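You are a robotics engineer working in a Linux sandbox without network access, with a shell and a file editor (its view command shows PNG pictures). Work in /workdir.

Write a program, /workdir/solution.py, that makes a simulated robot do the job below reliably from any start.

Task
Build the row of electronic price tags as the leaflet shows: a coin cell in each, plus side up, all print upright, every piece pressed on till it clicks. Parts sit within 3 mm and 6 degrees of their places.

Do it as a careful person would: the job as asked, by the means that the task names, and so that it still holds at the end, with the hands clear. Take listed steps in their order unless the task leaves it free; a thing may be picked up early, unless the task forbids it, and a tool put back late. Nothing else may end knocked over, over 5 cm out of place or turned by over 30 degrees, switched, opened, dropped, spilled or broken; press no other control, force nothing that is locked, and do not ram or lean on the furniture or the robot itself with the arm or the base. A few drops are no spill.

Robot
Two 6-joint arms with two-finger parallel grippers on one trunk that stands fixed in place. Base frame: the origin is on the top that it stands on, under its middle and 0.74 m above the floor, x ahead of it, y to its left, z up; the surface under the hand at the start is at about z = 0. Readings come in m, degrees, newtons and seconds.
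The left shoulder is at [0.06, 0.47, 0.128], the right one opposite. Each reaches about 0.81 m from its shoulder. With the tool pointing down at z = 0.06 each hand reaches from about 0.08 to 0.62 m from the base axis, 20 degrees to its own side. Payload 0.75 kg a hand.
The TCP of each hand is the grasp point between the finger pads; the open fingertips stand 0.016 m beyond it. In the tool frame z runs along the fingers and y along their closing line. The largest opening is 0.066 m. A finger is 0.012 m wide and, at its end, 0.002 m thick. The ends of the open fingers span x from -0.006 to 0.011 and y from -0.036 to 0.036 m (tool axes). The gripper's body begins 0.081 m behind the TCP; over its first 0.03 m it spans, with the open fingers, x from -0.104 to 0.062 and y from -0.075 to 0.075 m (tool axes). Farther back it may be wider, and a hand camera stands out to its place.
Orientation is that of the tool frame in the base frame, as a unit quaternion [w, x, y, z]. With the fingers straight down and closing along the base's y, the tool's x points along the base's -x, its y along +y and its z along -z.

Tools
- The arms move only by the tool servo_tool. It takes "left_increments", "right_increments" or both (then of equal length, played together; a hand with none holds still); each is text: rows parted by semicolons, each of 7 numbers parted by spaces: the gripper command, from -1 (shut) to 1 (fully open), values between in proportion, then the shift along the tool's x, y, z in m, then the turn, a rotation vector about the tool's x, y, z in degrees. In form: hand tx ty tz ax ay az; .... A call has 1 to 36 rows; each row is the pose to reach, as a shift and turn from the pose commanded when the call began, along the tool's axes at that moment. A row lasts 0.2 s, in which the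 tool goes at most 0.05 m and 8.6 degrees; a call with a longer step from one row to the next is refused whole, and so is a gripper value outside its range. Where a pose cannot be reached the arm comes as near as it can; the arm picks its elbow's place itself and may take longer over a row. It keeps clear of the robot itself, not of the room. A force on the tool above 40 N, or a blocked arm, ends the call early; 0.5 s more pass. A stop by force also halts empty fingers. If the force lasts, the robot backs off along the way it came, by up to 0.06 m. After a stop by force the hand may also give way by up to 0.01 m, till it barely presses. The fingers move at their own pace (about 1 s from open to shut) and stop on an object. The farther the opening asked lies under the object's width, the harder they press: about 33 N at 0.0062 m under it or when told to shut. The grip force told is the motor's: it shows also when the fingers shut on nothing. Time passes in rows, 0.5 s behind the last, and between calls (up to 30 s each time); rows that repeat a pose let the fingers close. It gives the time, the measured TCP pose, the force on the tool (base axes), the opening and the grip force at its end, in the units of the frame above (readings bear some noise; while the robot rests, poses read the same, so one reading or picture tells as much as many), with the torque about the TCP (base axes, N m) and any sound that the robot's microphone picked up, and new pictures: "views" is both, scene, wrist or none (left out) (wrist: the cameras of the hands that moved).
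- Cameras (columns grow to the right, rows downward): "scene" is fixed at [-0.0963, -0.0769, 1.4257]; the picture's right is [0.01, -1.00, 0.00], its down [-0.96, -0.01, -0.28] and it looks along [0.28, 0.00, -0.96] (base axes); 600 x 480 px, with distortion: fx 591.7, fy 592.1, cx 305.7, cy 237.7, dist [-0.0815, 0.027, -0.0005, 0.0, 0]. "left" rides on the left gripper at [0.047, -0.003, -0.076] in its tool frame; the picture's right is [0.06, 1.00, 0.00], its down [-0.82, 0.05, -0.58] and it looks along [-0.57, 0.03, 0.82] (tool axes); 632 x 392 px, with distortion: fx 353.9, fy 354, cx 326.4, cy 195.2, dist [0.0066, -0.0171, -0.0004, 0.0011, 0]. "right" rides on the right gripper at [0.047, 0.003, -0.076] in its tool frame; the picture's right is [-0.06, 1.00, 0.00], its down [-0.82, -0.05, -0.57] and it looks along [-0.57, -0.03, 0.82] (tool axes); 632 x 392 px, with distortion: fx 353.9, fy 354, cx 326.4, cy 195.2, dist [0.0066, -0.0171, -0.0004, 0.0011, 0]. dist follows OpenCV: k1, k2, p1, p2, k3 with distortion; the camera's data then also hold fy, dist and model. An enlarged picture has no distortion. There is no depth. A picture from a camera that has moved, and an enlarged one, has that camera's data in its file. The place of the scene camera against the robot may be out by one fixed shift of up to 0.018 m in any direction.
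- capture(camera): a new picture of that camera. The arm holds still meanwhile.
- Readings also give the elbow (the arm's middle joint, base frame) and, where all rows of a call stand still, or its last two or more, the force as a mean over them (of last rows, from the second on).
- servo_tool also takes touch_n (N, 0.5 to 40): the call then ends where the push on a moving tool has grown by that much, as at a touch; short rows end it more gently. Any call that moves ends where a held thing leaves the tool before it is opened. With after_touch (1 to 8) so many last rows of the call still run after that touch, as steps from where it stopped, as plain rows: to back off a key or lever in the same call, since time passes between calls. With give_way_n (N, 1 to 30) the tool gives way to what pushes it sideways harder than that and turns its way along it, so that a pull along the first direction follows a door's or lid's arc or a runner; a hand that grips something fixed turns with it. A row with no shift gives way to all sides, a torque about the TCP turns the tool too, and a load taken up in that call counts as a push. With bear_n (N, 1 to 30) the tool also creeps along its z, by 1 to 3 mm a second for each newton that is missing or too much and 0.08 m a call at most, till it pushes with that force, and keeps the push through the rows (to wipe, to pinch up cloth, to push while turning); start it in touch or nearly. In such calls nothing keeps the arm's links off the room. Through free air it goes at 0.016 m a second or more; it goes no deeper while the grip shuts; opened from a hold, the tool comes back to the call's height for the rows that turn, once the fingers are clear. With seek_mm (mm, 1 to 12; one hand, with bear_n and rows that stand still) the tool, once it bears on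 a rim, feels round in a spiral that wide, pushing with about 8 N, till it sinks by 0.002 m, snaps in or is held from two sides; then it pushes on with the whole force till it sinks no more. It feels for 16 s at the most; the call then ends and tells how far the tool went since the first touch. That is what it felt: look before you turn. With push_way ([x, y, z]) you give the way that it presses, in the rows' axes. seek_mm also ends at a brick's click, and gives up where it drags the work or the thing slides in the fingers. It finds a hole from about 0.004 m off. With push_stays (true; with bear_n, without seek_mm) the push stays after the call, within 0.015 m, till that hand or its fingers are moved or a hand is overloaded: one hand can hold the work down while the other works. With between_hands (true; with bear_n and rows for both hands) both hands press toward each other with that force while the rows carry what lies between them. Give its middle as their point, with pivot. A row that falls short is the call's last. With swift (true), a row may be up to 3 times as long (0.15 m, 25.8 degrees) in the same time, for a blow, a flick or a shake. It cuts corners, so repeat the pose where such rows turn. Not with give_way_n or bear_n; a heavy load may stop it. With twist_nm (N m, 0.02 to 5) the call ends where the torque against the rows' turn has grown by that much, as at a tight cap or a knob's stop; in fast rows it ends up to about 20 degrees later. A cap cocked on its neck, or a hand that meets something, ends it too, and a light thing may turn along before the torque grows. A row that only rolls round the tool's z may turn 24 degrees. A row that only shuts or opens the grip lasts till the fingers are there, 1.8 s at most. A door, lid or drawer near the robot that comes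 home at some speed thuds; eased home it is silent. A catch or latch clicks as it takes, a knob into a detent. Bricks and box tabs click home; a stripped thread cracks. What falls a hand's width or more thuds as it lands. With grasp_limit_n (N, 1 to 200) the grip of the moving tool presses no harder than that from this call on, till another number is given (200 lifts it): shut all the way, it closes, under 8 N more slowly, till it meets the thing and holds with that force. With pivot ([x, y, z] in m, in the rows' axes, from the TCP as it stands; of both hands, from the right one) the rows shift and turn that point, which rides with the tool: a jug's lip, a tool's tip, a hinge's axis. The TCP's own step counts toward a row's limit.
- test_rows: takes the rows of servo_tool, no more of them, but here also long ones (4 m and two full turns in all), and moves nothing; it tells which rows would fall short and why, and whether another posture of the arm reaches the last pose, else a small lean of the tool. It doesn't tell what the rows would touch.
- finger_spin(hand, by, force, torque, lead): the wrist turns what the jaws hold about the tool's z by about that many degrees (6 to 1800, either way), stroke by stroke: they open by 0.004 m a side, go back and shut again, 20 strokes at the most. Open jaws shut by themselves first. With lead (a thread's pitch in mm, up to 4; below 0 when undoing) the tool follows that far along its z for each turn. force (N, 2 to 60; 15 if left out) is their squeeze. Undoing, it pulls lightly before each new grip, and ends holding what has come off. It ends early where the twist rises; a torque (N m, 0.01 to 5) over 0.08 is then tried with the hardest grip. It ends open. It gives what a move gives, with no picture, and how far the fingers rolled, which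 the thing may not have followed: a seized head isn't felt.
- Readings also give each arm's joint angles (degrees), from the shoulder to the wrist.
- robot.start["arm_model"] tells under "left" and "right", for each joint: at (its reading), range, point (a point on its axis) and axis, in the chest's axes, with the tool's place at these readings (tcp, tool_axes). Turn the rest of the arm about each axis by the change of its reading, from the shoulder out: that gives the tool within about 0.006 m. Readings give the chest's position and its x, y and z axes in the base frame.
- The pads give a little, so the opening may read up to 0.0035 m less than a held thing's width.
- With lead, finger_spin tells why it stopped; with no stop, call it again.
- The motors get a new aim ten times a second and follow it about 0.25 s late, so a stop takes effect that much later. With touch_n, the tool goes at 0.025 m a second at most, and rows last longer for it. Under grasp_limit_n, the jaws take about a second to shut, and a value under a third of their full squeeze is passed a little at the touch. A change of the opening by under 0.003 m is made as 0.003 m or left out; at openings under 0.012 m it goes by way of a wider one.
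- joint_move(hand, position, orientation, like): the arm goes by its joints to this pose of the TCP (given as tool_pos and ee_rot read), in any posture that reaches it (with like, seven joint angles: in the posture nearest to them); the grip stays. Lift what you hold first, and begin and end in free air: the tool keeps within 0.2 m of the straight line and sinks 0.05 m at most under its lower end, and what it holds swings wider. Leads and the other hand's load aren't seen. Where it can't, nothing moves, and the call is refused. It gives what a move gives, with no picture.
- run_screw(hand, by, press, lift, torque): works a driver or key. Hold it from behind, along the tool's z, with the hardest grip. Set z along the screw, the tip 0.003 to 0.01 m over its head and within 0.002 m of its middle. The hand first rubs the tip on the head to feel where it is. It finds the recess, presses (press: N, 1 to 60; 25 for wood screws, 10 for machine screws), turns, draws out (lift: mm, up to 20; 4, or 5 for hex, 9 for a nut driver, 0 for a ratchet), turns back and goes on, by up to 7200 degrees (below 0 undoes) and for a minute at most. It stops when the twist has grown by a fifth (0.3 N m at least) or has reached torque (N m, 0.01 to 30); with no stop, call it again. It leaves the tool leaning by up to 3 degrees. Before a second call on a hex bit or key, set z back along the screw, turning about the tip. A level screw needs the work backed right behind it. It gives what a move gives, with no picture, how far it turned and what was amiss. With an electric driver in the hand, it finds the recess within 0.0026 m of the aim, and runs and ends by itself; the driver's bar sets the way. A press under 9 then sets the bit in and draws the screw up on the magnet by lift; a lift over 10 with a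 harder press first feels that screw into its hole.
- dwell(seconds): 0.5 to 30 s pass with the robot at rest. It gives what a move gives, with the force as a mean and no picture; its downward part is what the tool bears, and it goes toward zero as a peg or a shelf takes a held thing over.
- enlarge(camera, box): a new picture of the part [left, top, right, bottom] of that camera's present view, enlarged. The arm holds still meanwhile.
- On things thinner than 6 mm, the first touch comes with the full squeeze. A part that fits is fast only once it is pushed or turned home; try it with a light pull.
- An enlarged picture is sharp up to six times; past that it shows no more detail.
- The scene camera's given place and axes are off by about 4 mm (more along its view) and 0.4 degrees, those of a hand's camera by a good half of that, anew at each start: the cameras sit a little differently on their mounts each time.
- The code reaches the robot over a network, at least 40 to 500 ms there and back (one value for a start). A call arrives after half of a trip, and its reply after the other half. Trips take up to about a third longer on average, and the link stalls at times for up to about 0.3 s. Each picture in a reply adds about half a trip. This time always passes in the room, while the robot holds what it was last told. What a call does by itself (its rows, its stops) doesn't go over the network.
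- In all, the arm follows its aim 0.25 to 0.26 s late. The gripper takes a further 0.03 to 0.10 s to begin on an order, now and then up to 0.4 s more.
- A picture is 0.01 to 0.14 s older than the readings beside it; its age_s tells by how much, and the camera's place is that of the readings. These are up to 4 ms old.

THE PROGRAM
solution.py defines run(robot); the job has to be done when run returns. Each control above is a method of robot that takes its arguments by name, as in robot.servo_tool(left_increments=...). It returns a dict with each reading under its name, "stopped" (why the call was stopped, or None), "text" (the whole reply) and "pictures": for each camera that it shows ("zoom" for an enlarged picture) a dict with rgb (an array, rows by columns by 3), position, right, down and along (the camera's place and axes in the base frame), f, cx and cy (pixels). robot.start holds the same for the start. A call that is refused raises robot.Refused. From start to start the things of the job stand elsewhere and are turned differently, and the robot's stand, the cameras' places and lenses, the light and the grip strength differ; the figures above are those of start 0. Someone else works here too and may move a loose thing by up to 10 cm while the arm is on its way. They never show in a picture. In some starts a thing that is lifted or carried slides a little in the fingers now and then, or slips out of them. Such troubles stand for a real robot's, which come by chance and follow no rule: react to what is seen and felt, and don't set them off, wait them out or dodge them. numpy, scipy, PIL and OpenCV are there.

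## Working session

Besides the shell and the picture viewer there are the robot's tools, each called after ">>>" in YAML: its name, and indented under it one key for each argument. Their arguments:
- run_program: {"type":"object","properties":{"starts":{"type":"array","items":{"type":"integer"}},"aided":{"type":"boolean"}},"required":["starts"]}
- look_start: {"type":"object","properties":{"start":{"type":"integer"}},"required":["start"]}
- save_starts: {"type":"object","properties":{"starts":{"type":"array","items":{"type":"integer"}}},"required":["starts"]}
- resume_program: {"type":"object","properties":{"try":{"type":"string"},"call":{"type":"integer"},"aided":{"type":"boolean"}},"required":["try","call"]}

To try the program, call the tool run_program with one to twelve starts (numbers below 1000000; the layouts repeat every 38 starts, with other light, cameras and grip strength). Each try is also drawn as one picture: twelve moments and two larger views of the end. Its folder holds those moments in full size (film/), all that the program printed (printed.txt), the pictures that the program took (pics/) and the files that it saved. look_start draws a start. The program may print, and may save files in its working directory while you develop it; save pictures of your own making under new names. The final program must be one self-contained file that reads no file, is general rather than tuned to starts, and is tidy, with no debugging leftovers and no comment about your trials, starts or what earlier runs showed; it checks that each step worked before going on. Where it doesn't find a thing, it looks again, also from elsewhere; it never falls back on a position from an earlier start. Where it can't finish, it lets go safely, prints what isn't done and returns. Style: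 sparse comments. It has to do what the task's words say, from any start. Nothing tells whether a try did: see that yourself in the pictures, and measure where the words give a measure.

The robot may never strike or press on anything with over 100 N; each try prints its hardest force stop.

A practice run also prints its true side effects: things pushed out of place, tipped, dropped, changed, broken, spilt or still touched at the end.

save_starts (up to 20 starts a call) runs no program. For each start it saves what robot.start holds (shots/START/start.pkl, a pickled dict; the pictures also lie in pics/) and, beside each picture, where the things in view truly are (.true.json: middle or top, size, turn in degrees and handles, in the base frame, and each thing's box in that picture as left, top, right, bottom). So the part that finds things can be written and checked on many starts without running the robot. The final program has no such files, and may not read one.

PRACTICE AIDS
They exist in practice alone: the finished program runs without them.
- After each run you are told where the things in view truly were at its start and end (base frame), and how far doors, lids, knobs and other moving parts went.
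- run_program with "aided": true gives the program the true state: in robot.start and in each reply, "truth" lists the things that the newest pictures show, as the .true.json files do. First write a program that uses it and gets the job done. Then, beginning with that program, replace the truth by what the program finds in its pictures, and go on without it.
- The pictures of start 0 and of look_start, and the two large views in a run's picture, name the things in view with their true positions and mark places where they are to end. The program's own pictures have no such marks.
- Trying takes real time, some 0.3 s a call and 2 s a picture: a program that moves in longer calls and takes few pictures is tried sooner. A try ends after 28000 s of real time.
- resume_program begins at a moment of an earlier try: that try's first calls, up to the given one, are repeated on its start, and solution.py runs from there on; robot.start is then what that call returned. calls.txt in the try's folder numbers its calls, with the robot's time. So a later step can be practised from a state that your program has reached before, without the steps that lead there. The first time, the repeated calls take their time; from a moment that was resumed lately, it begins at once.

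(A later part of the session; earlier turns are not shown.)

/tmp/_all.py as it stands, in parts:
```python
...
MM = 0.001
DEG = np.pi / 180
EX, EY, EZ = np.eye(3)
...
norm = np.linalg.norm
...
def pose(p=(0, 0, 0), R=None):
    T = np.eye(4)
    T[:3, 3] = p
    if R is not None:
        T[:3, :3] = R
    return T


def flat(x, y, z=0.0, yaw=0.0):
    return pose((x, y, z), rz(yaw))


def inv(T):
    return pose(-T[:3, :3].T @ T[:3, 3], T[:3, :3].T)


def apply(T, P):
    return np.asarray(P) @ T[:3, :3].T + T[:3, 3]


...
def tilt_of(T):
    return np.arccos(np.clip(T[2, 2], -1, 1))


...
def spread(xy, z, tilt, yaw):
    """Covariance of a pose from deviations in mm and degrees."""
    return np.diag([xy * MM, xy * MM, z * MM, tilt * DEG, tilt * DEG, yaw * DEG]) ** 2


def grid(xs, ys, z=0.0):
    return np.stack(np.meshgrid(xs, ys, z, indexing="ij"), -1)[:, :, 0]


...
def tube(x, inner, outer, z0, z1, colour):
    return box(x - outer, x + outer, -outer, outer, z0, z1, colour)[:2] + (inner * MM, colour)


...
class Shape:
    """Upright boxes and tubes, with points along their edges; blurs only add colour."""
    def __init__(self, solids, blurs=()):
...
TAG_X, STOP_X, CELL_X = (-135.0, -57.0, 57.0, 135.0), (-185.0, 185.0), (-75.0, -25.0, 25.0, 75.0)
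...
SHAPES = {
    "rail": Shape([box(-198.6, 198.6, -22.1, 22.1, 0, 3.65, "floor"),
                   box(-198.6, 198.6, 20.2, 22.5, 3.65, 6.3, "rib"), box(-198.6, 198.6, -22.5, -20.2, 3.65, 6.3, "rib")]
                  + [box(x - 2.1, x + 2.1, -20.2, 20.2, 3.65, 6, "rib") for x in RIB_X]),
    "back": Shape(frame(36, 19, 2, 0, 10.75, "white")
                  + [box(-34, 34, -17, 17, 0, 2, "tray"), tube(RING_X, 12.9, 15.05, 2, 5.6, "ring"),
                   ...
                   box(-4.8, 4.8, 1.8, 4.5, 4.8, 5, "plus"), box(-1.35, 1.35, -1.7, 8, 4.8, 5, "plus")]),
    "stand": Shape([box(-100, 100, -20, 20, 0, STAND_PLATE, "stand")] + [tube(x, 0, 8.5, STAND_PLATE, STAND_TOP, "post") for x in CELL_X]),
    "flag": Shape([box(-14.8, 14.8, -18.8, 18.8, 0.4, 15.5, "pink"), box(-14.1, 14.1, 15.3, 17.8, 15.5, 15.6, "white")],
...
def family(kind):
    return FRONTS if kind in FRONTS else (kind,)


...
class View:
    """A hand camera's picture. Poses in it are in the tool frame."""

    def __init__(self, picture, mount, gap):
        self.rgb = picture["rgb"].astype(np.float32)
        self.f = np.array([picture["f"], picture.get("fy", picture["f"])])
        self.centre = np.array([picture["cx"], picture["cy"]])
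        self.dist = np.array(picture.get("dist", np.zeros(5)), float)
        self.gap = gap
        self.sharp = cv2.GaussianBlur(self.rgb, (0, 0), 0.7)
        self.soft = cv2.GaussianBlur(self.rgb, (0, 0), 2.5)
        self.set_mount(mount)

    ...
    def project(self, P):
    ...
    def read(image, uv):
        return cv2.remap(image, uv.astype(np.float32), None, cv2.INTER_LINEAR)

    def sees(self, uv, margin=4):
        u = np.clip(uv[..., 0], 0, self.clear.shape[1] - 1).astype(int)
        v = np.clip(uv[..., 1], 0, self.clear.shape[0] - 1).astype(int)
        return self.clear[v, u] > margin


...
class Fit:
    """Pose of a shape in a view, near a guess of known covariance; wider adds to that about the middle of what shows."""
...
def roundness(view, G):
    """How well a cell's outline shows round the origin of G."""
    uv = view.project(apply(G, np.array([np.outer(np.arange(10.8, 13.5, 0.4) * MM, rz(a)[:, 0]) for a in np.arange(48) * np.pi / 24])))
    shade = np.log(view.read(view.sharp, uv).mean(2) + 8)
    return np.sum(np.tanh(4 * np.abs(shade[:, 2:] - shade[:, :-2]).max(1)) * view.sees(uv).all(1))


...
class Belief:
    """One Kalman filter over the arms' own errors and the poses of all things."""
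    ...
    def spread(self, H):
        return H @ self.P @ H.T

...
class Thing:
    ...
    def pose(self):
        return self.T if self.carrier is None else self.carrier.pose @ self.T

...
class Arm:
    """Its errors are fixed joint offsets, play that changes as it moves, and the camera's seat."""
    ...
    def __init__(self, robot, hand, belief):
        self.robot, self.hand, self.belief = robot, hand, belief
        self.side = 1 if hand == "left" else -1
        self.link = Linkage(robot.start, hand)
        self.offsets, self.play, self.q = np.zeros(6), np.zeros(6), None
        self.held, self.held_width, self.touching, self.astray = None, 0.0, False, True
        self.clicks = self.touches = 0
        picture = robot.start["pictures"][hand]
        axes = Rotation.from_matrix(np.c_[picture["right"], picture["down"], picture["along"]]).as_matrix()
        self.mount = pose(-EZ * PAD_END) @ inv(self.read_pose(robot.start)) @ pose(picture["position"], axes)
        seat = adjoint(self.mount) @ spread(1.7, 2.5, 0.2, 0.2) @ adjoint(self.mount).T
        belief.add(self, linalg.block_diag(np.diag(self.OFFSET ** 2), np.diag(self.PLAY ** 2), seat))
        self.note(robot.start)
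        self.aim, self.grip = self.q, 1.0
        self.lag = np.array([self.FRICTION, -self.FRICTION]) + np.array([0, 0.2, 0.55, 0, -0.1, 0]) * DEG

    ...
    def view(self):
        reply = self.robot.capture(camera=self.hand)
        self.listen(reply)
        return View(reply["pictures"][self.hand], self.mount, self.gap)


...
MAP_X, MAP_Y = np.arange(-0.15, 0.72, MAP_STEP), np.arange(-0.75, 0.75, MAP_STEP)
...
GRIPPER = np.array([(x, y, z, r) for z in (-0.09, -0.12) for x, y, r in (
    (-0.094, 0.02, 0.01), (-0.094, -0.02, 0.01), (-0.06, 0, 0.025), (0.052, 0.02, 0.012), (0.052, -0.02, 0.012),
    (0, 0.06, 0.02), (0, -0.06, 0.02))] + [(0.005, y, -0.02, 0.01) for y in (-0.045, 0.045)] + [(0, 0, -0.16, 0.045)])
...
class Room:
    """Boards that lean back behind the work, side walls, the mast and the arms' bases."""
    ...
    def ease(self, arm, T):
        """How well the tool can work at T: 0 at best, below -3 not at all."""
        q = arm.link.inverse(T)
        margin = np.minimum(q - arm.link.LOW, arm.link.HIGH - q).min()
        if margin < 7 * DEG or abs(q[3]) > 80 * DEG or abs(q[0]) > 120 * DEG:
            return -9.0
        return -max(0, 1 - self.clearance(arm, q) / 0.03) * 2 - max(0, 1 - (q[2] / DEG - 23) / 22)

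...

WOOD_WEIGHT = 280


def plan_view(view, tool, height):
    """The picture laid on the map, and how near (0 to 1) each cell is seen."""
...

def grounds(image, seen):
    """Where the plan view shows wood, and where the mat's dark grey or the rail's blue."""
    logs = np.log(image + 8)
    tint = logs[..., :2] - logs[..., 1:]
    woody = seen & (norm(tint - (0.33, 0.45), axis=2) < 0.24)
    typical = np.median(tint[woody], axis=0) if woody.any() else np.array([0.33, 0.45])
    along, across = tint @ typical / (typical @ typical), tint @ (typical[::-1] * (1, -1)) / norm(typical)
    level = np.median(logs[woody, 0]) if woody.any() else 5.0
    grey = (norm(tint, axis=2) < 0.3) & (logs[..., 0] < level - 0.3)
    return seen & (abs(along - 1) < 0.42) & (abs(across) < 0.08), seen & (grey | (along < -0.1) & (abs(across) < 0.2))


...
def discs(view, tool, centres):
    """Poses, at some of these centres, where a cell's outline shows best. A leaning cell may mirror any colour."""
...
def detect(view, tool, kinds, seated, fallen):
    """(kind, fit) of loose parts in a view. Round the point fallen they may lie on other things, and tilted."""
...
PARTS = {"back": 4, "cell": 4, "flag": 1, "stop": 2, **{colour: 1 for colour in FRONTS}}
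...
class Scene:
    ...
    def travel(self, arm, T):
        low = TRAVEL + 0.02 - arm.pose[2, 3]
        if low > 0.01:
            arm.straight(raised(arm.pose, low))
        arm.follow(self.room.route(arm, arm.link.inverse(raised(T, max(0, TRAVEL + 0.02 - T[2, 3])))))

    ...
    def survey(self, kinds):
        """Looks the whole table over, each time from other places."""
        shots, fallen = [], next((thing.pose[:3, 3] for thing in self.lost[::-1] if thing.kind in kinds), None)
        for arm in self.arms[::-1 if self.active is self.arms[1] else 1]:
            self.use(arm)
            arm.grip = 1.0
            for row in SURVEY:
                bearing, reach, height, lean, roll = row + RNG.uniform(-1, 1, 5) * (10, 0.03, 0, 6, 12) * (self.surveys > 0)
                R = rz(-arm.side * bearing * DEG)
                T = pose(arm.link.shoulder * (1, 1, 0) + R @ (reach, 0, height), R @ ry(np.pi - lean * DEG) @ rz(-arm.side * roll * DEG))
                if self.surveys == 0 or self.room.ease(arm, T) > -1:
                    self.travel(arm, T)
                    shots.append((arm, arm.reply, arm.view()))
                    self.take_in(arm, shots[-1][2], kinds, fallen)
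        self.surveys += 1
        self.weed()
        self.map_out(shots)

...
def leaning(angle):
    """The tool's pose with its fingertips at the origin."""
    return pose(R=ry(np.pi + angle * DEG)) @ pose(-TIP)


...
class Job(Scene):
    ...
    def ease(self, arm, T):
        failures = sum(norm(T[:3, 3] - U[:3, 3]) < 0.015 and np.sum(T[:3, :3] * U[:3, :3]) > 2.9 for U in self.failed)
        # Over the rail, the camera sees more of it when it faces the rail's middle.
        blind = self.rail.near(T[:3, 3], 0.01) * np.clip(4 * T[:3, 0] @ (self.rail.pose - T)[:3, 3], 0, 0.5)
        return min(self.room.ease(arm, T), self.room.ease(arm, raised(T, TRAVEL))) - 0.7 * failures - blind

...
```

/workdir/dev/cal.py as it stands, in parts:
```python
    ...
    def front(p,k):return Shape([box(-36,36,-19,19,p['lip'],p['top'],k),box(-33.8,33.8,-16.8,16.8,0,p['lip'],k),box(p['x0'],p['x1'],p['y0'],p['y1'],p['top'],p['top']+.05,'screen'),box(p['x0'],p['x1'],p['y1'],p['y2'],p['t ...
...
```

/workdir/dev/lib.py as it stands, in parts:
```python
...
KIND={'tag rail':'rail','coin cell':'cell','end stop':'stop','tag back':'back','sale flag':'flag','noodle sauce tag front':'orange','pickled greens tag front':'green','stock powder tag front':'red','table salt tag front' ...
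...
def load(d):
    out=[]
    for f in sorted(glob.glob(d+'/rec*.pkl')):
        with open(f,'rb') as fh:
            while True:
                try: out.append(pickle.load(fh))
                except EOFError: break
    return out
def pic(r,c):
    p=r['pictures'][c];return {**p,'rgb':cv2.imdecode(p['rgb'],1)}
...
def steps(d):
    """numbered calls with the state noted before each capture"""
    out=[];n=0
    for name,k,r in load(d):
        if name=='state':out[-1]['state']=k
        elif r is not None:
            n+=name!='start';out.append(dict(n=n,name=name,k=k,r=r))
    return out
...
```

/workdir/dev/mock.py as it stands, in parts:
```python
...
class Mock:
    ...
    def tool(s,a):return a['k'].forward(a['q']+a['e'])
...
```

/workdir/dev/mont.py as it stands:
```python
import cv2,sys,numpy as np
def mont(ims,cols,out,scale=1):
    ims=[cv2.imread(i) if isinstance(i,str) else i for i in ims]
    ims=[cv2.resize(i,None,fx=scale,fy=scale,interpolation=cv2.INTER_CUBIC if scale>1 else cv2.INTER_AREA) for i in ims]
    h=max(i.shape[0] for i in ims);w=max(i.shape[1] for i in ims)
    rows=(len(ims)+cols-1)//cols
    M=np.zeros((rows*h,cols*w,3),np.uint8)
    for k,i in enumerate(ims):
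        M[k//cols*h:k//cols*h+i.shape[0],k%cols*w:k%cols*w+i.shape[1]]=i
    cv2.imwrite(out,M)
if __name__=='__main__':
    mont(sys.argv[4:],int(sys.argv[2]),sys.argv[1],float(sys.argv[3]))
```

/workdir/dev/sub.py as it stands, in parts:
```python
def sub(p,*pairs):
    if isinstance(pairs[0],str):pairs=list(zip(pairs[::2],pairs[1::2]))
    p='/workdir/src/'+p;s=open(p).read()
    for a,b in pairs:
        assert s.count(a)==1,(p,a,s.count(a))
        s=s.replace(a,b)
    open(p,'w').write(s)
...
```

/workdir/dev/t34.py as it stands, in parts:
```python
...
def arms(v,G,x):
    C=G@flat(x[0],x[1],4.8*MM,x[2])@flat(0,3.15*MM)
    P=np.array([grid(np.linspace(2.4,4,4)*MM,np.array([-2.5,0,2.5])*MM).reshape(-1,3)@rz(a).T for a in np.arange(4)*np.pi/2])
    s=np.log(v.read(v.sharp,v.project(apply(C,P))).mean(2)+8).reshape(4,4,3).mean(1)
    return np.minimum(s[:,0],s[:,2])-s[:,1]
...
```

View /workdir/dev/m.png

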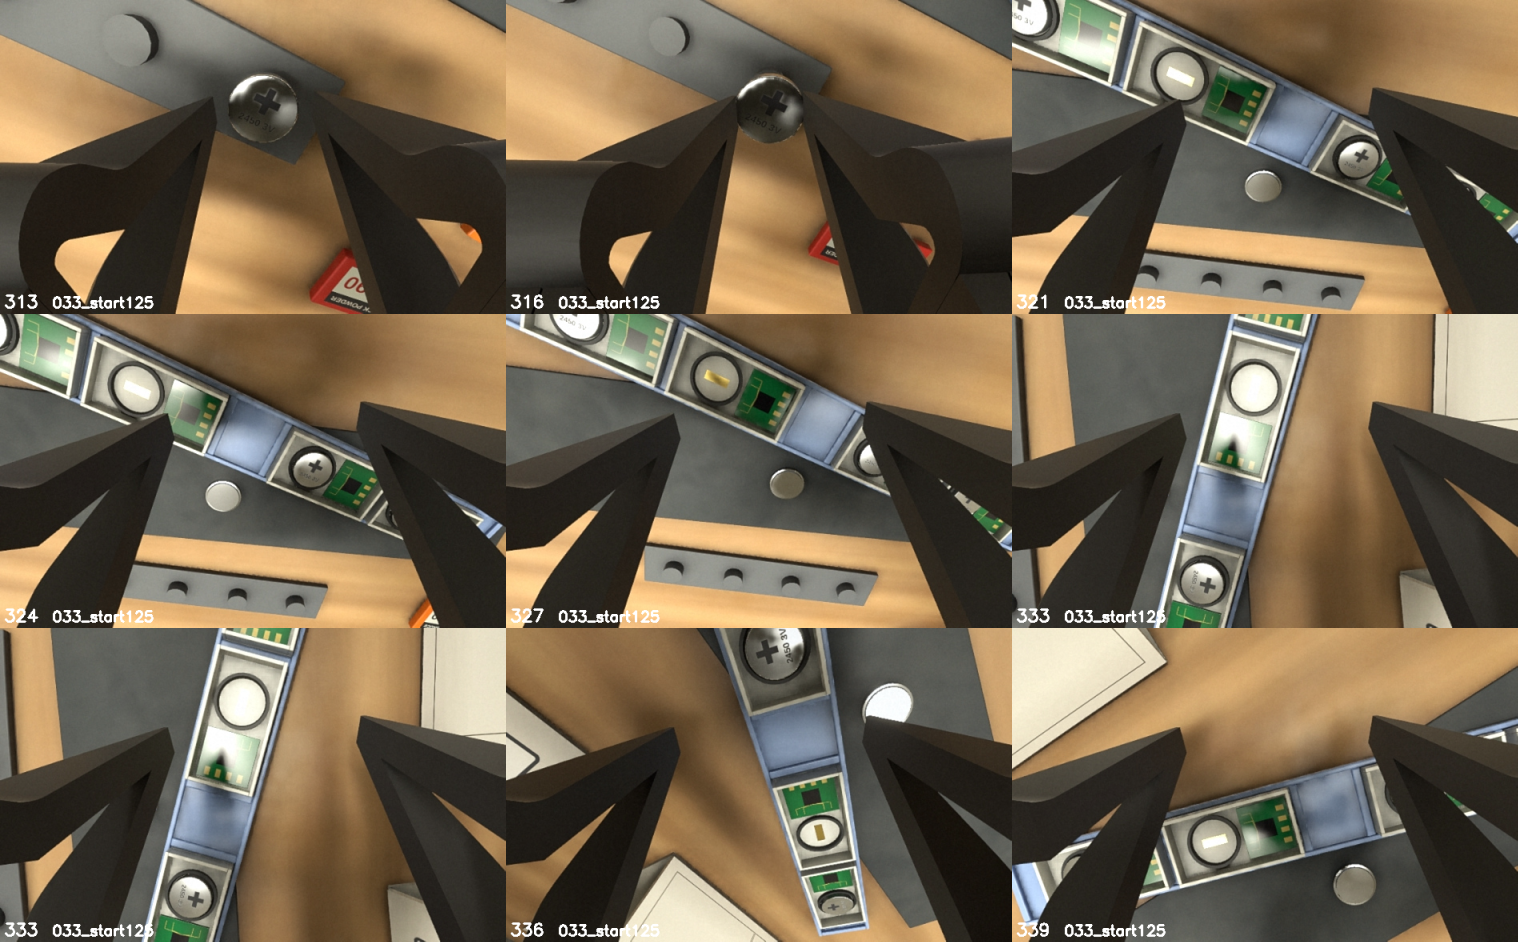

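```bash
cd /workdir/dev; cat t48.py; timeout 500 python3 t48.py 2>&1 | tail -90; cat fault2.py fault3.py
```

```text
"""how dropped parts land"""
from lib import *
import re
for d in sorted(glob.glob('/workdir/runs/0[1-9]*')):
    if not os.path.exists(d+'/log.txt'):continue
    L=open(d+'/log.txt').read().splitlines();ev=[];kind=None;inj=-9
    for l in L:
        w=l.split()
        if len(w)<4:continue
        if w[3] in('PLAN','UNCOVER'):kind=w[4]
        if w[3]=='DROP':inj=int(w[0])
        if 'MISHAP the part slipped' in l:ev.append((int(w[0]),kind,int(w[0])-inj<3))
    if not ev:continue
    try:S=steps(d)
    except Exception as e:continue
    o=[]
    for n,kind,inj in ev:
        before={(round(t['centre'][0],2),round(t['centre'][1],2)) for s in S if n-60<s['n']<n for t in s['r'].get('truth',[]) if KIND.get(t['name'])==kind and t['tilt']>12 and t['centre'][2]<.025}
        ts=[t['tilt'] for s in S if n+1<s['n']<n+12 for t in s['r'].get('truth',[]) if KIND.get(t['name'])==kind and t['centre'][2]<.03 and (round(t['centre'][0],2),round(t['centre'][1],2)) not in before]
        o.append('%s%s:%s'%('' if inj else 'REAL-',kind,max(ts) if ts else '?'))
    print(os.path.basename(d),*o,flush=True)
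021_start24 REAL-cell:30
022_start10 REAL-back:0
022_start7 REAL-cell:27
026_start19 REAL-cell:3
026_start22 REAL-cell:4
028_start23 REAL-cell:60
029_start25 back:5 back:0 cell:0 cell:180 cell:0 cell:23 cell:0
029_start26 cell:0 cell:0 cell:0 red:0 red:0 red:0 red:0
029_start27 back:15 back:0 REAL-cell:29 cell:180 stop:0
029_start28 cell:8 cell:0 flag:0 flag:0 flag:0 stop:0 stop:0
029_start29 back:27 back:0 back:0 back:6 back:6 back:4 back:5
029_start30 back:0 back:20 cell:23 cell:0 cell:90
030_start30 REAL-green:0
030_start36 REAL-back:0
031_start39 cell:0 cell:0 cell:0 cell:?
031_start43 cell:0 cell:0 cell:0 cell:36
031_start45 cell:0 cell:17 cell:0 cell:4
031_start48 cell:0 cell:0 cell:0
031_start62 cell:0 cell:0 cell:0
031_start65 cell:0 cell:0 cell:0
033_start125 REAL-cell:180


# dev only: lets go of carried parts now and then, to try the recovery
_FR=np.random.default_rng()
_follow=Arm.follow;_travel=Scene.travel;_DROPS=[0]
def _tr(s,arm,T):
    far=norm(arm.pose[:2,3]-T[:2,3])
    if arm.held is not None and far>0.08 and _DROPS[0]<7 and _FR.random()<(0.5 if arm.held.kind in('cell','stop','flag') else 0.25):
        _DROPS[0]+=1
        low=TRAVEL+0.02-arm.pose[2,3]
        if low>0.01:arm.straight(raised(arm.pose,low))
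        path=s.room.route(arm,arm.link.inverse(raised(T,max(0,TRAVEL+0.02-T[2,3]))))
        aims=arm.subdivided([arm.aim_for(q) for q in path])[:34];k=_FR.integers(0,max(1,min(len(aims),8)))
        aims=(aims+aims[-1:]*2)[:k+3];rows=arm.rows_for(aims);key=list(rows)[0];r=rows[key].split(';');g=grip_for(arm.gap+.007)
        rows[key]=';'.join(r[:k]+['%f '%g+x.split(' ',1)[1] for x in r[k:]])
        trace('DROP',arm.held.kind)
        arm.note(arm.robot.servo_tool(**rows));arm.aim=arm.q if arm.reply['stopped'] else aims[-1]
        arm.astray=True;arm.gap=0.0;arm.grip=-1.0
        raise Mishap('the part slipped')
    _travel(s,arm,T)
Scene.travel=_tr
MAX_SETBACKS=30
_lose=Scene.search
def _ls(s,arm,kinds,point):
    _lose(s,arm,kinds,point)
    trace('AFTER',*['%s %s t%d'%(KIND[t['name']],np.round(t['centre'],3),t['tilt']) for t in LAST if KIND.get(t['name']) in kinds and norm(np.array(t['centre'])-point)<.15])
Scene.search=_ls


# dev only: lets a cell fall on its post's edge, to try the recovery
_FR=np.random.default_rng()
_pick=Job.pick;_DROPS=[0]
def _pk2(s,arm,thing,G):
    on_post=thing.kind=='cell' and thing.pose[2,3]>.010 and tilt_of(thing.pose)<.15 and s.stand.near(thing.pose[:3,3],.01)
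    _pick(s,arm,thing,G)
    if on_post and _DROPS[0]<4 and _FR.random()<.85:
        _DROPS[0]+=1
        shift=rz(_FR.uniform(0,6.3))[:,0]*_FR.uniform(.0085,.012)-EZ*_FR.uniform(.018,.028)
        arm.straight(pose(shift)@arm.pose,step=.005)
        trace('DROP',thing.kind)
        arm.held=None;arm.set_gap(.034);arm.straight(raised(arm.pose,.025));arm.held=thing
        arm.astray=True;arm.gap=0.0;arm.grip=-1.0
        raise Mishap('the part slipped')
Job.pick=_pk2
_lose=Scene.search
def _ls(s,arm,kinds,point):
    _lose(s,arm,kinds,point)
    trace('AFTER',*['%s %s t%d'%(KIND[t['name']],np.round(t['centre'],3),t['tilt']) for t in LAST if KIND.get(t['name']) in kinds and norm(np.array(t['centre'])-point)<.045])
Scene.search=_ls
_enter=Job.enter
def _en(s,place):
    _enter(s,place)
    if place[0]=='cell' and not s.todo[0]:raise GiveUp('cells done')
Job.enter=_en
```

```bash
cd /workdir/dev; cat sub.py; cat > _e.py <<'E'
from sub import *
sub('c_fit','''    def __init__(self, picture, mount, gap):
        self.rgb = picture["rgb"].astype(np.float32)
''','''    def __init__(self, picture, mount, gap, gains=1.0):
        self.rgb = np.float32(picture["rgb"] * gains)
''')
sub('e_arm','''        self.clicks = self.touches = 0
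''','''        self.clicks, self.touches, self.gains = 0, 0, np.ones(3)
''','''self.mount, self.gap)
''','''self.mount, self.gap, self.gains)
''')
sub('g_find','''WOOD_WEIGHT = 280
''','''WOOD_WEIGHT, WOOD_TINT = 280, np.array([0.27, 0.38])
''','''def grounds(image, seen):
    """Where the plan view shows wood, and where the mat's dark grey or the rail's blue."""
    logs = np.log(image + 8)
    tint = logs[..., :2] - logs[..., 1:]
    woody = seen & (norm(tint - (0.33, 0.45), axis=2) < 0.24)
    typical = np.median(tint[woody], axis=0) if woody.any() else np.array([0.33, 0.45])
''','''def colour_cast(view, tool):
    """The factors by which the camera falsifies each colour, told from the table's top near the robot."""
    image, near = plan_view(view, tool, 0)
    tint = -np.diff(np.log(image[(near > 0) & (np.abs(MAP_X - 0.22) < 0.14)[:, None] & (np.abs(MAP_Y) < 0.5)] + 8))
    red, blue = np.median(tint[tint.sum(1) >= np.median(tint.sum(1))], axis=0) - WOOD_TINT
    return np.exp(1.07 * np.array([red, 0, -blue]))


def grounds(image, seen):
    """Where the plan view shows wood, and where the mat's dark grey or the rail's blue."""
    logs = np.log(image + 8)
    tint = -np.diff(logs)
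    woody = seen & (norm(tint - WOOD_TINT, axis=2) < 0.2)
    typical = np.median(tint[woody], axis=0) if woody.any() else WOOD_TINT
''')
E
python3 _e.py
cat > t50.py <<'E'
"""survey detection with white balance targets"""
import lib
from lib import *
kinds=[k for k in PARTS if k!='cell']
for d in sys.argv[2:]:
    S=[x for x in steps('/workdir/runs/'+d) if 'state' in x and x['n']<33];o=[]
    for tg in eval(sys.argv[1]):
        g={};hit=fa=0;mer=[];per={}
        lib.WOOD_TINT[:]=tg or (.27,.38)
        for x in S:
            st=x['state'];h=st['hand'];p=pic(x['r'],h)
            if h not in g:g[h]=1/colour_cast(View(p,st['mount'],.066),st['pose']) if tg else 1.
            v=View(p,st['mount'],.066,g[h])
            for k,f in detect(v,st['pose'],kinds,[],None):
                T=st['pose']@f.T;c=[t for t in x['r']['truth'] if KIND.get(t['name']) in family(k) and norm(np.array(t['centre'][:2])-T[:2,3])<.045]
                if c:hit+=1;mer.append(f.merit);key=(c[0]['name'],round(c[0]['centre'][0],2),round(c[0]['centre'][1],2));per[key]=per.get(key,0)+1
                else:fa+=1
        o.append('%2d/%d n%d m%.2f'%(hit,fa,len(per),np.mean(mer)))
    print(d,' | '.join(o),{h:np.round(v,2) for h,v in g.items()},flush=True)
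E
(timeout 560 python3 t50.py "[None,(.24,.345),(.28,.39),(.32,.44)]" 033_start118 033_start115 033_start121 033_start117 031_start45 > /tmp/a1.txt 2>&1 &
timeout 560 python3 t50.py "[None,(.24,.345),(.28,.39),(.32,.44)]" 028_start6 028_start2 033_start114 033_start116 033_start123 > /tmp/a2.txt 2>&1; wait); cat /tmp/a1.txt /tmp/a2.txt
```

```text
def sub(p,*pairs):
    if isinstance(pairs[0],str):pairs=list(zip(pairs[::2],pairs[1::2]))
    p='/workdir/src/'+p;s=open(p).read()
    for a,b in pairs:
        assert s.count(a)==1,(p,a,s.count(a))
        s=s.replace(a,b)
    open(p,'w').write(s)
def cut(p,a,b,new):
    p='/workdir/src/'+p;s=open(p).read();i=s.index(a);j=s.index(b,i) if b else len(s)
    open(p,'w').write(s[:i]+new+s[j:])
Traceback (most recent call last):
  File "/workdir/dev/t50.py", line 9, in <module>
    lib.WOOD_TINT[:]=tg or (.27,.38)
    ^^^^^^^^^^^^^
AttributeError: module 'lib' has no attribute 'WOOD_TINT'
Traceback (most recent call last):
  File "/workdir/dev/t50.py", line 9, in <module>
    lib.WOOD_TINT[:]=tg or (.27,.38)
    ^^^^^^^^^^^^^
AttributeError: module 'lib' has no attribute 'WOOD_TINT'Traceback (most recent call last):
  File "/workdir/dev/_e.py", line 2, in <module>
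    sub('c_fit','''    def __init__(self, picture, mount, gap):
    ~~~^^^^^^^^^^^^^^^^^^^^^^^^^^^^^^^^^^^^^^^^^^^^^^^^^^^^^^^^
            self.rgb = picture["rgb"].astype(np.float32)
            ^^^^^^^^^^^^^^^^^^^^^^^^^^^^^^^^^^^^^^^^^^^^
    ''','''    def __init__(self, picture, mount, gap, gains=1.0):
    ^^^^^^^^^^^^^^^^^^^^^^^^^^^^^^^^^^^^^^^^^^^^^^^^^^^^^^^^^^^^^^
            self.rgb = np.float32(picture["rgb"] * gains)
            ^^^^^^^^^^^^^^^^^^^^^^^^^^^^^^^^^^^^^^^^^^^^^
    ''')
    ^^^^
  File "/workdir/dev/sub.py", line 3, in sub
    p='/workdir/src/'+p;s=open(p).read()
                          ~~~~^^^
FileNotFoundError: [Errno 2] No such file or directory: '/workdir/src/c_fit'
```

```bash
cd /workdir/dev; sed -i "s#p='/workdir/src/'+p;#p='/workdir/src/'+p.replace('.py','')+'.py';#" sub.py; python3 _e.py
(timeout 560 python3 t50.py "[None,(.24,.345),(.28,.39),(.32,.44)]" 033_start118 033_start115 033_start121 033_start117 031_start45 > /tmp/a1.txt 2>&1 &
timeout 560 python3 t50.py "[None,(.24,.345),(.28,.39),(.32,.44)]" 028_start6 028_start2 033_start114 033_start116 033_start123 > /tmp/a2.txt 2>&1; wait); cat /tmp/a1.txt /tmp/a2.txt
```

```text
033_start118 29/3 n11 m1.75 | 29/3 n11 m1.77 | 29/3 n11 m1.77 | 29/3 n11 m1.76 {'left': array([1.3 , 1.  , 0.83]), 'right': array([1.08, 1.  , 0.88])}
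033_start115 35/0 n11 m1.72 | 34/0 n11 m1.75 | 34/0 n11 m1.75 | 34/0 n11 m1.73 {'left': array([1.14, 1.  , 0.88]), 'right': array([1.12, 1.  , 0.84])}
028_start6 35/0 n11 m1.75 | 36/0 n11 m1.73 | 36/0 n11 m1.73 | 34/0 n11 m1.75 {'left': array([1.2 , 1.  , 0.81]), 'right': array([1.11, 1.  , 0.85])}
028_start2 35/0 n11 m1.77 | 35/0 n11 m1.78 | 35/0 n11 m1.77 | 35/0 n11 m1.76 {'left': array([0.97, 1.  , 0.97]), 'right': array([1.09, 1.  , 0.9 ])}
```

```bash
cd /workdir/dev; cat > _e.py <<'E'
from sub import *
sub('h_eyes','''                    self.travel(arm, T)
                    shots.append(''','''                    self.travel(arm, T)
                    if all(arm is not shot[0] for shot in shots) and not self.surveys:
                        arm.gains /= colour_cast(arm.view(), arm.pose)
                    shots.append(''')
E
python3 _e.py
cat > t51.py <<'E'
from lib import *
st=load('/workdir/runs/033_start125')[0][2]
class R:start=st
b=Belief();arms=[Arm(R,h,b) for h in('left','right')];room=Room([a.link.shoulder for a in arms]);room.front[:]=0.47
a=arms[1];print(a.link.shoulder,a.link.upper,a.link.fore,a.link.hand)
for lean in(35,-35,40,-40,-45):
    T=flat(0,0,0.004)@leaning(lean);print(lean,'camera z',apply(T@a.mount,[0,0,0])[2].round(3),'lowest ball',(apply(T,GRIPPER[:14,:3])[:,2]-GRIPPER[:14,3]).min().round(3))
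for lean,h in((65,.03),(70,.04),(75,.045),(80,.055),(85,.065),(90,.075)):
  for s in(1,-1):
    T=flat(0,0,h)@leaning(s*lean);lo=(apply(T,GRIPPER[:14,:3])[:,2]-GRIPPER[:14,3]).min()
    if lo>0:
        best=[]
        for x,y in((.15,-.1),(.2,-.15),(.25,-.25),(.2,0),(.3,-.35),(.15,-.2)):
            e,yaw=max((room.ease(a,flat(x,y,0,yaw*DEG)@T),yaw) for yaw in range(0,360,15));best.append('%.1f@%d'%(e,yaw))
        print(s*lean,h,'lowest',lo.round(3),best)
E
python3 t51.py
```

```text
[ 0.06  -0.47   0.128] 0.3059131576117641 0.3000848879900485 0.19973865424599216
35 camera z 0.104 lowest ball 0.025
-35 camera z 0.055 lowest ball 0.051
40 camera z 0.102 lowest ball 0.013
-40 camera z 0.047 lowest ball 0.042
-45 camera z 0.039 lowest ball 0.032
-65 0.03 lowest 0.018 ['-1.8@180', '-1.8@135', '-1.8@315', '-1.8@150', '-1.8@120', '-1.8@345']
-70 0.04 lowest 0.018 ['-1.8@135', '-1.8@135', '-1.8@150', '-1.8@150', '-1.8@75', '-1.8@180']
-75 0.045 lowest 0.013 ['-2.1@180', '-2.1@345', '-2.1@180', '-2.1@150', '-2.1@330', '-2.1@330']
-80 0.055 lowest 0.013 ['-2.1@0', '-2.1@180', '-2.1@105', '-2.1@165', '-2.1@90', '-2.1@195']
-85 0.065 lowest 0.013 ['-2.1@165', '-2.1@345', '-2.1@315', '-2.1@150', '-2.1@300', '-2.1@0']
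-90 0.075 lowest 0.014 ['-2.1@150', '-2.1@0', '-2.1@345', '-2.1@165', '-2.1@105', '-2.1@150']
```

```bash
cd /workdir/dev; cat > _e.py <<'E'
from sub import *
sub('b_models','''    "stand": Shape(''','''    "blank": Shape([tube(0, 0, 12.07, 0.2, 4.6, "steel")]),
    "stand": Shape(''')
E
python3 _e.py
cat > t52.py <<'E'
"""blank candidates: all tries in search views"""
import lib,re
from lib import *
for d in sys.argv[1:]:
    D='/workdir/runs/'+d;S={s['n']:s for s in steps(D)};L=open(D+'/log.txt').read().splitlines()
    lose=[(int(l.split()[0]),np.array([float(x) for x in re.findall(r'-?\d+\.\d*',l.split('[')[1])])) for l in L if 'LOSE cell' in l]
    for n0,pt in lose:
        ns=[n for n in S if n>n0 and 'state' in S[n]][:5 if max([t['tilt'] for n in range(n0,n0+20) if n in S for t in S[n]['r'].get('truth',[]) if t['name']=='coin cell']+[0])>100 else 1]
        for n in ns:
            s=S[n];st=s['state'];v=View(pic(s['r'],st['hand']),st['mount'],st['gap']);tool=st['pose']
            rail=[T for k,T,*_ in st['things'] if k=='rail'][0];seated=[('back',rail@flat(x*MM,0,.004)) for x in TAG_X]
            centres = pt * (1, 1, 0) + grid(*[np.arange(-0.1, 0.1, 1.5 * MM)] * 2, 0.014).reshape(-1, 3)
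            P = apply(inv(tool), centres);centres = centres[v.sees(v.project(P)) & (norm(P - v.mount[:3, 3], axis=1) < 0.25)]
            for kind, T in seated:centres = centres[(np.abs(apply(inv(T), centres)) > SHAPES[kind].size / 2)[:, :2].any(1)]
            for _,T,_ in discs(v,tool,centres) if len(centres) else []:
                G=inv(tool)@T;ray=apply(inv(G),v.mount[:3,3]);cov=spread(2,1,12,20);cov[:3,:3]+=np.outer(ray,ray)*(.012/norm(ray))**2
                f=Fit(v,SHAPES['blank'],G,cov);U=tool@f.T
                c=min([(norm(np.array(t['centre'][:2])-U[:2,3]),t['name'],t['tilt'],t['centre'][2]) for t in s['r']['truth']])
                if f.quality>.7:print(d,n,'guess',round(tilt_of(T)/DEG),'q %.2f n %d tilt %d z %.0f round %.2f'%(f.quality,f.count,tilt_of(U)/DEG,U[2,3]/MM,roundness(v,f.T@pose(EZ*.0046))/48),'| %.0f mm %s tilt %d z %.0f'%(c[0]/MM,c[1],c[2],c[3]/MM),flush=True)
E
(timeout 560 python3 t52.py 033_start125 029_start25 029_start27 029_start30 > /tmp/a1.txt 2>&1 &
timeout 560 python3 t52.py 031_start39 031_start43 031_start45 031_start62 029_start26 029_start28 > /tmp/a2.txt 2>&1; wait); cat /tmp/a1.txt; grep -v "coin cell" /tmp/a2.txt; grep -c "coin cell" /tmp/a2.txt
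```

```text
033_start125 329 guess 0 q 0.89 n 64 tilt 2 z 4 round 0.88 | 4 mm coin cell tilt 180 z 6
033_start125 329 guess 60 q 0.84 n 64 tilt 57 z 7 round 0.90 | 6 mm coin cell tilt 180 z 6
033_start125 329 guess 44 q 0.95 n 56 tilt 34 z 2 round 0.85 | 6 mm coin cell tilt 180 z 6
033_start125 329 guess 44 q 0.93 n 57 tilt 32 z 4 round 0.83 | 5 mm coin cell tilt 180 z 6
033_start125 336 guess 0 q 1.00 n 44 tilt 6 z -2 round 0.49 | 5 mm coin cell tilt 180 z 6
033_start125 336 guess 60 q 1.00 n 36 tilt 50 z -7 round 0.60 | 9 mm coin cell tilt 180 z 6
033_start125 339 guess 0 q 0.88 n 66 tilt 3 z 4 round 0.96 | 4 mm coin cell tilt 180 z 6
033_start125 339 guess 60 q 0.92 n 64 tilt 38 z -4 round 0.92 | 10 mm coin cell tilt 180 z 6
033_start125 339 guess 44 q 0.93 n 55 tilt 30 z -3 round 0.92 | 8 mm coin cell tilt 180 z 6
033_start125 339 guess 44 q 0.83 n 65 tilt 40 z 4 round 0.95 | 6 mm coin cell tilt 180 z 6
029_start25 398 guess 28 q 1.00 n 28 tilt 29 z 4 round 0.50 | 8 mm coin cell tilt 0 z 16
029_start25 398 guess 28 q 1.00 n 29 tilt 14 z 5 round 0.49 | 6 mm coin cell tilt 0 z 16
029_start25 398 guess 28 q 0.95 n 40 tilt 10 z 5 round 0.49 | 7 mm coin cell tilt 0 z 16
029_start25 398 guess 60 q 0.97 n 32 tilt 48 z 7 round 0.51 | 7 mm coin cell tilt 0 z 16
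029_start25 398 guess 28 q 1.00 n 28 tilt 20 z 1 round 0.33 | 9 mm coin cell tilt 0 z 16
029_start25 480 guess 0 q 0.83 n 58 tilt 18 z 3 round 0.52 | 3 mm coin cell tilt 180 z 3
029_start25 480 guess 60 q 0.74 n 68 tilt 67 z 3 round 0.53 | 4 mm coin cell tilt 180 z 3
029_start25 480 guess 44 q 0.88 n 56 tilt 26 z 5 round 0.53 | 3 mm coin cell tilt 180 z 3
029_start25 480 guess 44 q 0.76 n 66 tilt 40 z 6 round 0.54 | 2 mm coin cell tilt 180 z 3
029_start25 508 guess 44 q 0.89 n 65 tilt 38 z 3 round 0.73 | 4 mm coin cell tilt 0 z 8
029_start25 508 guess 28 q 0.88 n 66 tilt 4 z 7 round 0.72 | 1 mm coin cell tilt 0 z 8
029_start25 510 guess 0 q 0.97 n 68 tilt 1 z 6 round 0.91 | 1 mm coin cell tilt 0 z 8
029_start25 510 guess 28 q 0.83 n 42 tilt 8 z -2 round 0.70 | 3 mm coin cell tilt 180 z 3
029_start25 512 guess 0 q 0.99 n 68 tilt 1 z 6 round 0.97 | 1 mm coin cell tilt 0 z 8
029_start25 512 guess 60 q 0.85 n 66 tilt 54 z 7 round 0.92 | 3 mm coin cell tilt 0 z 8
029_start25 512 guess 28 q 0.82 n 62 tilt 3 z -4 round 0.85 | 4 mm coin cell tilt 180 z 3
029_start25 515 guess 28 q 1.00 n 66 tilt 2 z 5 round 0.98 | 2 mm coin cell tilt 0 z 8
029_start25 515 guess 60 q 0.88 n 67 tilt 53 z 6 round 0.98 | 4 mm coin cell tilt 0 z 8
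029_start25 515 guess 28 q 0.97 n 67 tilt 2 z 6 round 0.98 | 2 mm coin cell tilt 0 z 8
029_start25 515 guess 28 q 0.83 n 63 tilt 12 z -4 round 0.94 | 5 mm coin cell tilt 180 z 3
029_start25 515 guess 28 q 0.95 n 56 tilt 42 z 6 round 0.95 | 3 mm coin cell tilt 0 z 8
029_start25 515 guess 28 q 0.74 n 65 tilt 20 z -6 round 0.95 | 4 mm coin cell tilt 180 z 3
029_start25 534 guess 28 q 0.91 n 47 tilt 25 z 0 round 0.85 | 7 mm coin cell tilt 23 z 7
029_start25 534 guess 28 q 0.88 n 51 tilt 23 z 0 round 0.85 | 7 mm coin cell tilt 23 z 7
029_start25 534 guess 60 q 0.91 n 53 tilt 55 z 0 round 0.86 | 9 mm coin cell tilt 23 z 7
029_start25 534 guess 60 q 0.87 n 38 tilt 58 z 3 round 0.85 | 8 mm coin cell tilt 23 z 7
029_start25 534 guess 0 q 0.91 n 54 tilt 2 z -0 round 0.60 | 2 mm coin cell tilt 180 z 3
029_start25 534 guess 60 q 0.82 n 57 tilt 27 z 4 round 0.85 | 4 mm coin cell tilt 23 z 7
029_start25 534 guess 44 q 0.83 n 59 tilt 42 z 13 round 0.51 | 3 mm coin cell tilt 180 z 3
029_start25 534 guess 28 q 0.84 n 51 tilt 29 z 7 round 0.76 | 3 mm coin cell tilt 23 z 7
029_start25 534 guess 28 q 0.80 n 45 tilt 27 z -2 round 0.64 | 4 mm coin cell tilt 23 z 7
029_start25 594 guess 0 q 1.00 n 48 tilt 2 z 9 round 0.65 | 7 mm coin cell tilt 0 z 3
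029_start25 594 guess 60 q 0.98 n 48 tilt 84 z 10 round 0.38 | 4 mm coin cell tilt 0 z 3
029_start25 594 guess 44 q 1.00 n 57 tilt 3 z 6 round 0.66 | 5 mm coin cell tilt 0 z 3
029_start25 594 guess 28 q 0.78 n 49 tilt 41 z 17 round 0.57 | 36 mm tag back tilt 0 z 13
029_start25 596 guess 28 q 0.96 n 55 tilt 28 z -2 round 0.81 | 3 mm coin cell tilt 0 z 3
029_start25 596 guess 28 q 1.00 n 48 tilt 32 z -2 round 0.80 | 2 mm coin cell tilt 0 z 3
029_start25 596 guess 44 q 0.91 n 64 tilt 26 z -3 round 0.80 | 3 mm coin cell tilt 0 z 3
029_start25 596 guess 28 q 0.98 n 61 tilt 9 z -3 round 0.80 | 2 mm coin cell tilt 0 z 3
029_start25 596 guess 28 q 0.97 n 62 tilt 7 z -2 round 0.80 | 2 mm coin cell tilt 0 z 3
029_start25 598 guess 28 q 0.88 n 60 tilt 16 z -5 round 0.79 | 3 mm coin cell tilt 0 z 3
029_start25 598 guess 28 q 0.88 n 52 tilt 29 z -5 round 0.78 | 4 mm coin cell tilt 0 z 3
029_start25 600 guess 0 q 0.94 n 67 tilt 1 z 1 round 0.82 | 2 mm coin cell tilt 0 z 3
029_start27 338 guess 0 q 0.94 n 49 tilt 2 z 8 round 0.42 | 7 mm coin cell tilt 0 z 16
029_start27 338 guess 0 q 0.78 n 49 tilt 20 z 13 round 0.42 | 9 mm coin cell tilt 0 z 16
029_start27 398 guess 0 q 0.96 n 57 tilt 1 z 1 round 0.49 | 2 mm coin cell tilt 180 z 3
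029_start27 398 guess 60 q 0.78 n 55 tilt 89 z 7 round 0.45 | 2 mm coin cell tilt 180 z 3
029_start27 398 guess 60 q 0.87 n 62 tilt 50 z -8 round 0.45 | 8 mm coin cell tilt 180 z 3
029_start27 398 guess 44 q 0.91 n 54 tilt 14 z 5 round 0.48 | 5 mm coin cell tilt 180 z 3
029_start27 401 guess 0 q 0.95 n 63 tilt 16 z -9 round 0.73 | 5 mm coin cell tilt 180 z 3
029_start27 401 guess 44 q 0.92 n 65 tilt 49 z -5 round 0.81 | 5 mm coin cell tilt 180 z 3
029_start27 401 guess 44 q 0.89 n 62 tilt 51 z -2 round 0.81 | 4 mm coin cell tilt 180 z 3
029_start27 401 guess 44 q 0.92 n 65 tilt 19 z -6 round 0.72 | 4 mm coin cell tilt 180 z 3
029_start30 209 guess 0 q 1.00 n 45 tilt 1 z 10 round 0.88 | 3 mm coin cell tilt 0 z 16
029_start30 209 guess 0 q 1.00 n 60 tilt 22 z 6 round 0.77 | 4 mm coin cell tilt 23 z 7
029_start30 209 guess 0 q 1.00 n 32 tilt 1 z 7 round 0.63 | 5 mm coin cell tilt 0 z 16
029_start30 209 guess 44 q 1.00 n 38 tilt 38 z 7 round 0.63 | 7 mm coin cell tilt 0 z 16
029_start30 209 guess 44 q 1.00 n 59 tilt 16 z 10 round 0.89 | 4 mm coin cell tilt 0 z 16
029_start30 209 guess 44 q 0.98 n 62 tilt 22 z 4 round 0.77 | 4 mm coin cell tilt 23 z 7
029_start30 209 guess 44 q 1.00 n 59 tilt 8 z 7 round 0.88 | 3 mm coin cell tilt 0 z 16
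029_start30 209 guess 44 q 1.00 n 59 tilt 14 z 9 round 0.88 | 4 mm coin cell tilt 0 z 16
029_start30 209 guess 44 q 0.90 n 62 tilt 26 z 3 round 0.74 | 1 mm coin cell tilt 23 z 7
029_start30 209 guess 44 q 1.00 n 52 tilt 14 z 8 round 0.88 | 4 mm coin cell tilt 0 z 16
029_start30 209 guess 44 q 0.95 n 60 tilt 24 z 7 round 0.65 | 3 mm coin cell tilt 23 z 7
029_start30 209 guess 44 q 0.97 n 58 tilt 14 z 3 round 0.74 | 2 mm coin cell tilt 23 z 7
029_start30 291 guess 0 q 1.00 n 41 tilt 3 z 2 round 0.81 | 2 mm coin cell tilt 0 z 8
029_start30 291 guess 28 q 0.83 n 54 tilt 12 z 5 round 0.92 | 8 mm coin cell tilt 0 z 16
029_start30 291 guess 0 q 1.00 n 51 tilt 11 z 8 round 0.83 | 5 mm coin cell tilt 0 z 16
029_start30 291 guess 0 q 1.00 n 50 tilt 8 z -7 round 0.59 | 1 mm coin cell tilt 0 z 3
029_start30 291 guess 44 q 1.00 n 59 tilt 26 z -5 round 0.60 | 0 mm coin cell tilt 0 z 3
029_start30 291 guess 44 q 1.00 n 64 tilt 14 z 4 round 0.81 | 3 mm coin cell tilt 0 z 8
029_start30 291 guess 44 q 1.00 n 57 tilt 25 z -4 round 0.60 | 1 mm coin cell tilt 0 z 3
029_start30 291 guess 28 q 0.91 n 54 tilt 15 z 3 round 0.91 | 9 mm coin cell tilt 0 z 16
029_start30 291 guess 28 q 0.80 n 50 tilt 8 z 8 round 0.92 | 5 mm coin cell tilt 0 z 16
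029_start30 291 guess 60 q 0.81 n 57 tilt 55 z 13 round 0.93 | 6 mm coin cell tilt 0 z 16
029_start30 291 guess 44 q 1.00 n 60 tilt 11 z 5 round 0.82 | 2 mm coin cell tilt 0 z 8
029_start30 311 guess 28 q 1.00 n 63 tilt 35 z 4 round 0.84 | 5 mm coin cell tilt 0 z 16
029_start30 311 guess 0 q 0.94 n 49 tilt 0 z -1 round 0.43 | 2 mm coin cell tilt 0 z 3
029_start30 311 guess 28 q 1.00 n 48 tilt 10 z 11 round 0.90 | 2 mm coin cell tilt 0 z 16
029_start30 311 guess 28 q 1.00 n 65 tilt 27 z 12 round 0.90 | 1 mm coin cell tilt 0 z 16
029_start30 311 guess 28 q 1.00 n 56 tilt 13 z 12 round 0.90 | 2 mm coin cell tilt 0 z 16
029_start30 311 guess 28 q 1.00 n 64 tilt 15 z 3 round 0.83 | 4 mm coin cell tilt 0 z 16
029_start30 311 guess 60 q 0.84 n 67 tilt 45 z 9 round 0.84 | 4 mm coin cell tilt 0 z 16
029_start30 311 guess 28 q 1.00 n 62 tilt 11 z 11 round 0.90 | 2 mm coin cell tilt 0 z 16
029_start30 311 guess 28 q 0.97 n 64 tilt 14 z 5 round 0.83 | 3 mm coin cell tilt 0 z 16
029_start30 311 guess 44 q 0.89 n 45 tilt 4 z 9 round 0.40 | 12 mm coin cell tilt 0 z 3
029_start30 311 guess 60 q 1.00 n 64 tilt 29 z 12 round 0.90 | 1 mm coin cell tilt 0 z 16
029_start26 243 guess 44 q 0.71 n 56 tilt 54 z 5 round 0.60 | 55 mm tag back tilt 0 z 13
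029_start26 243 guess 44 q 0.78 n 64 tilt 54 z 7 round 0.68 | 54 mm tag back tilt 0 z 13
152
```

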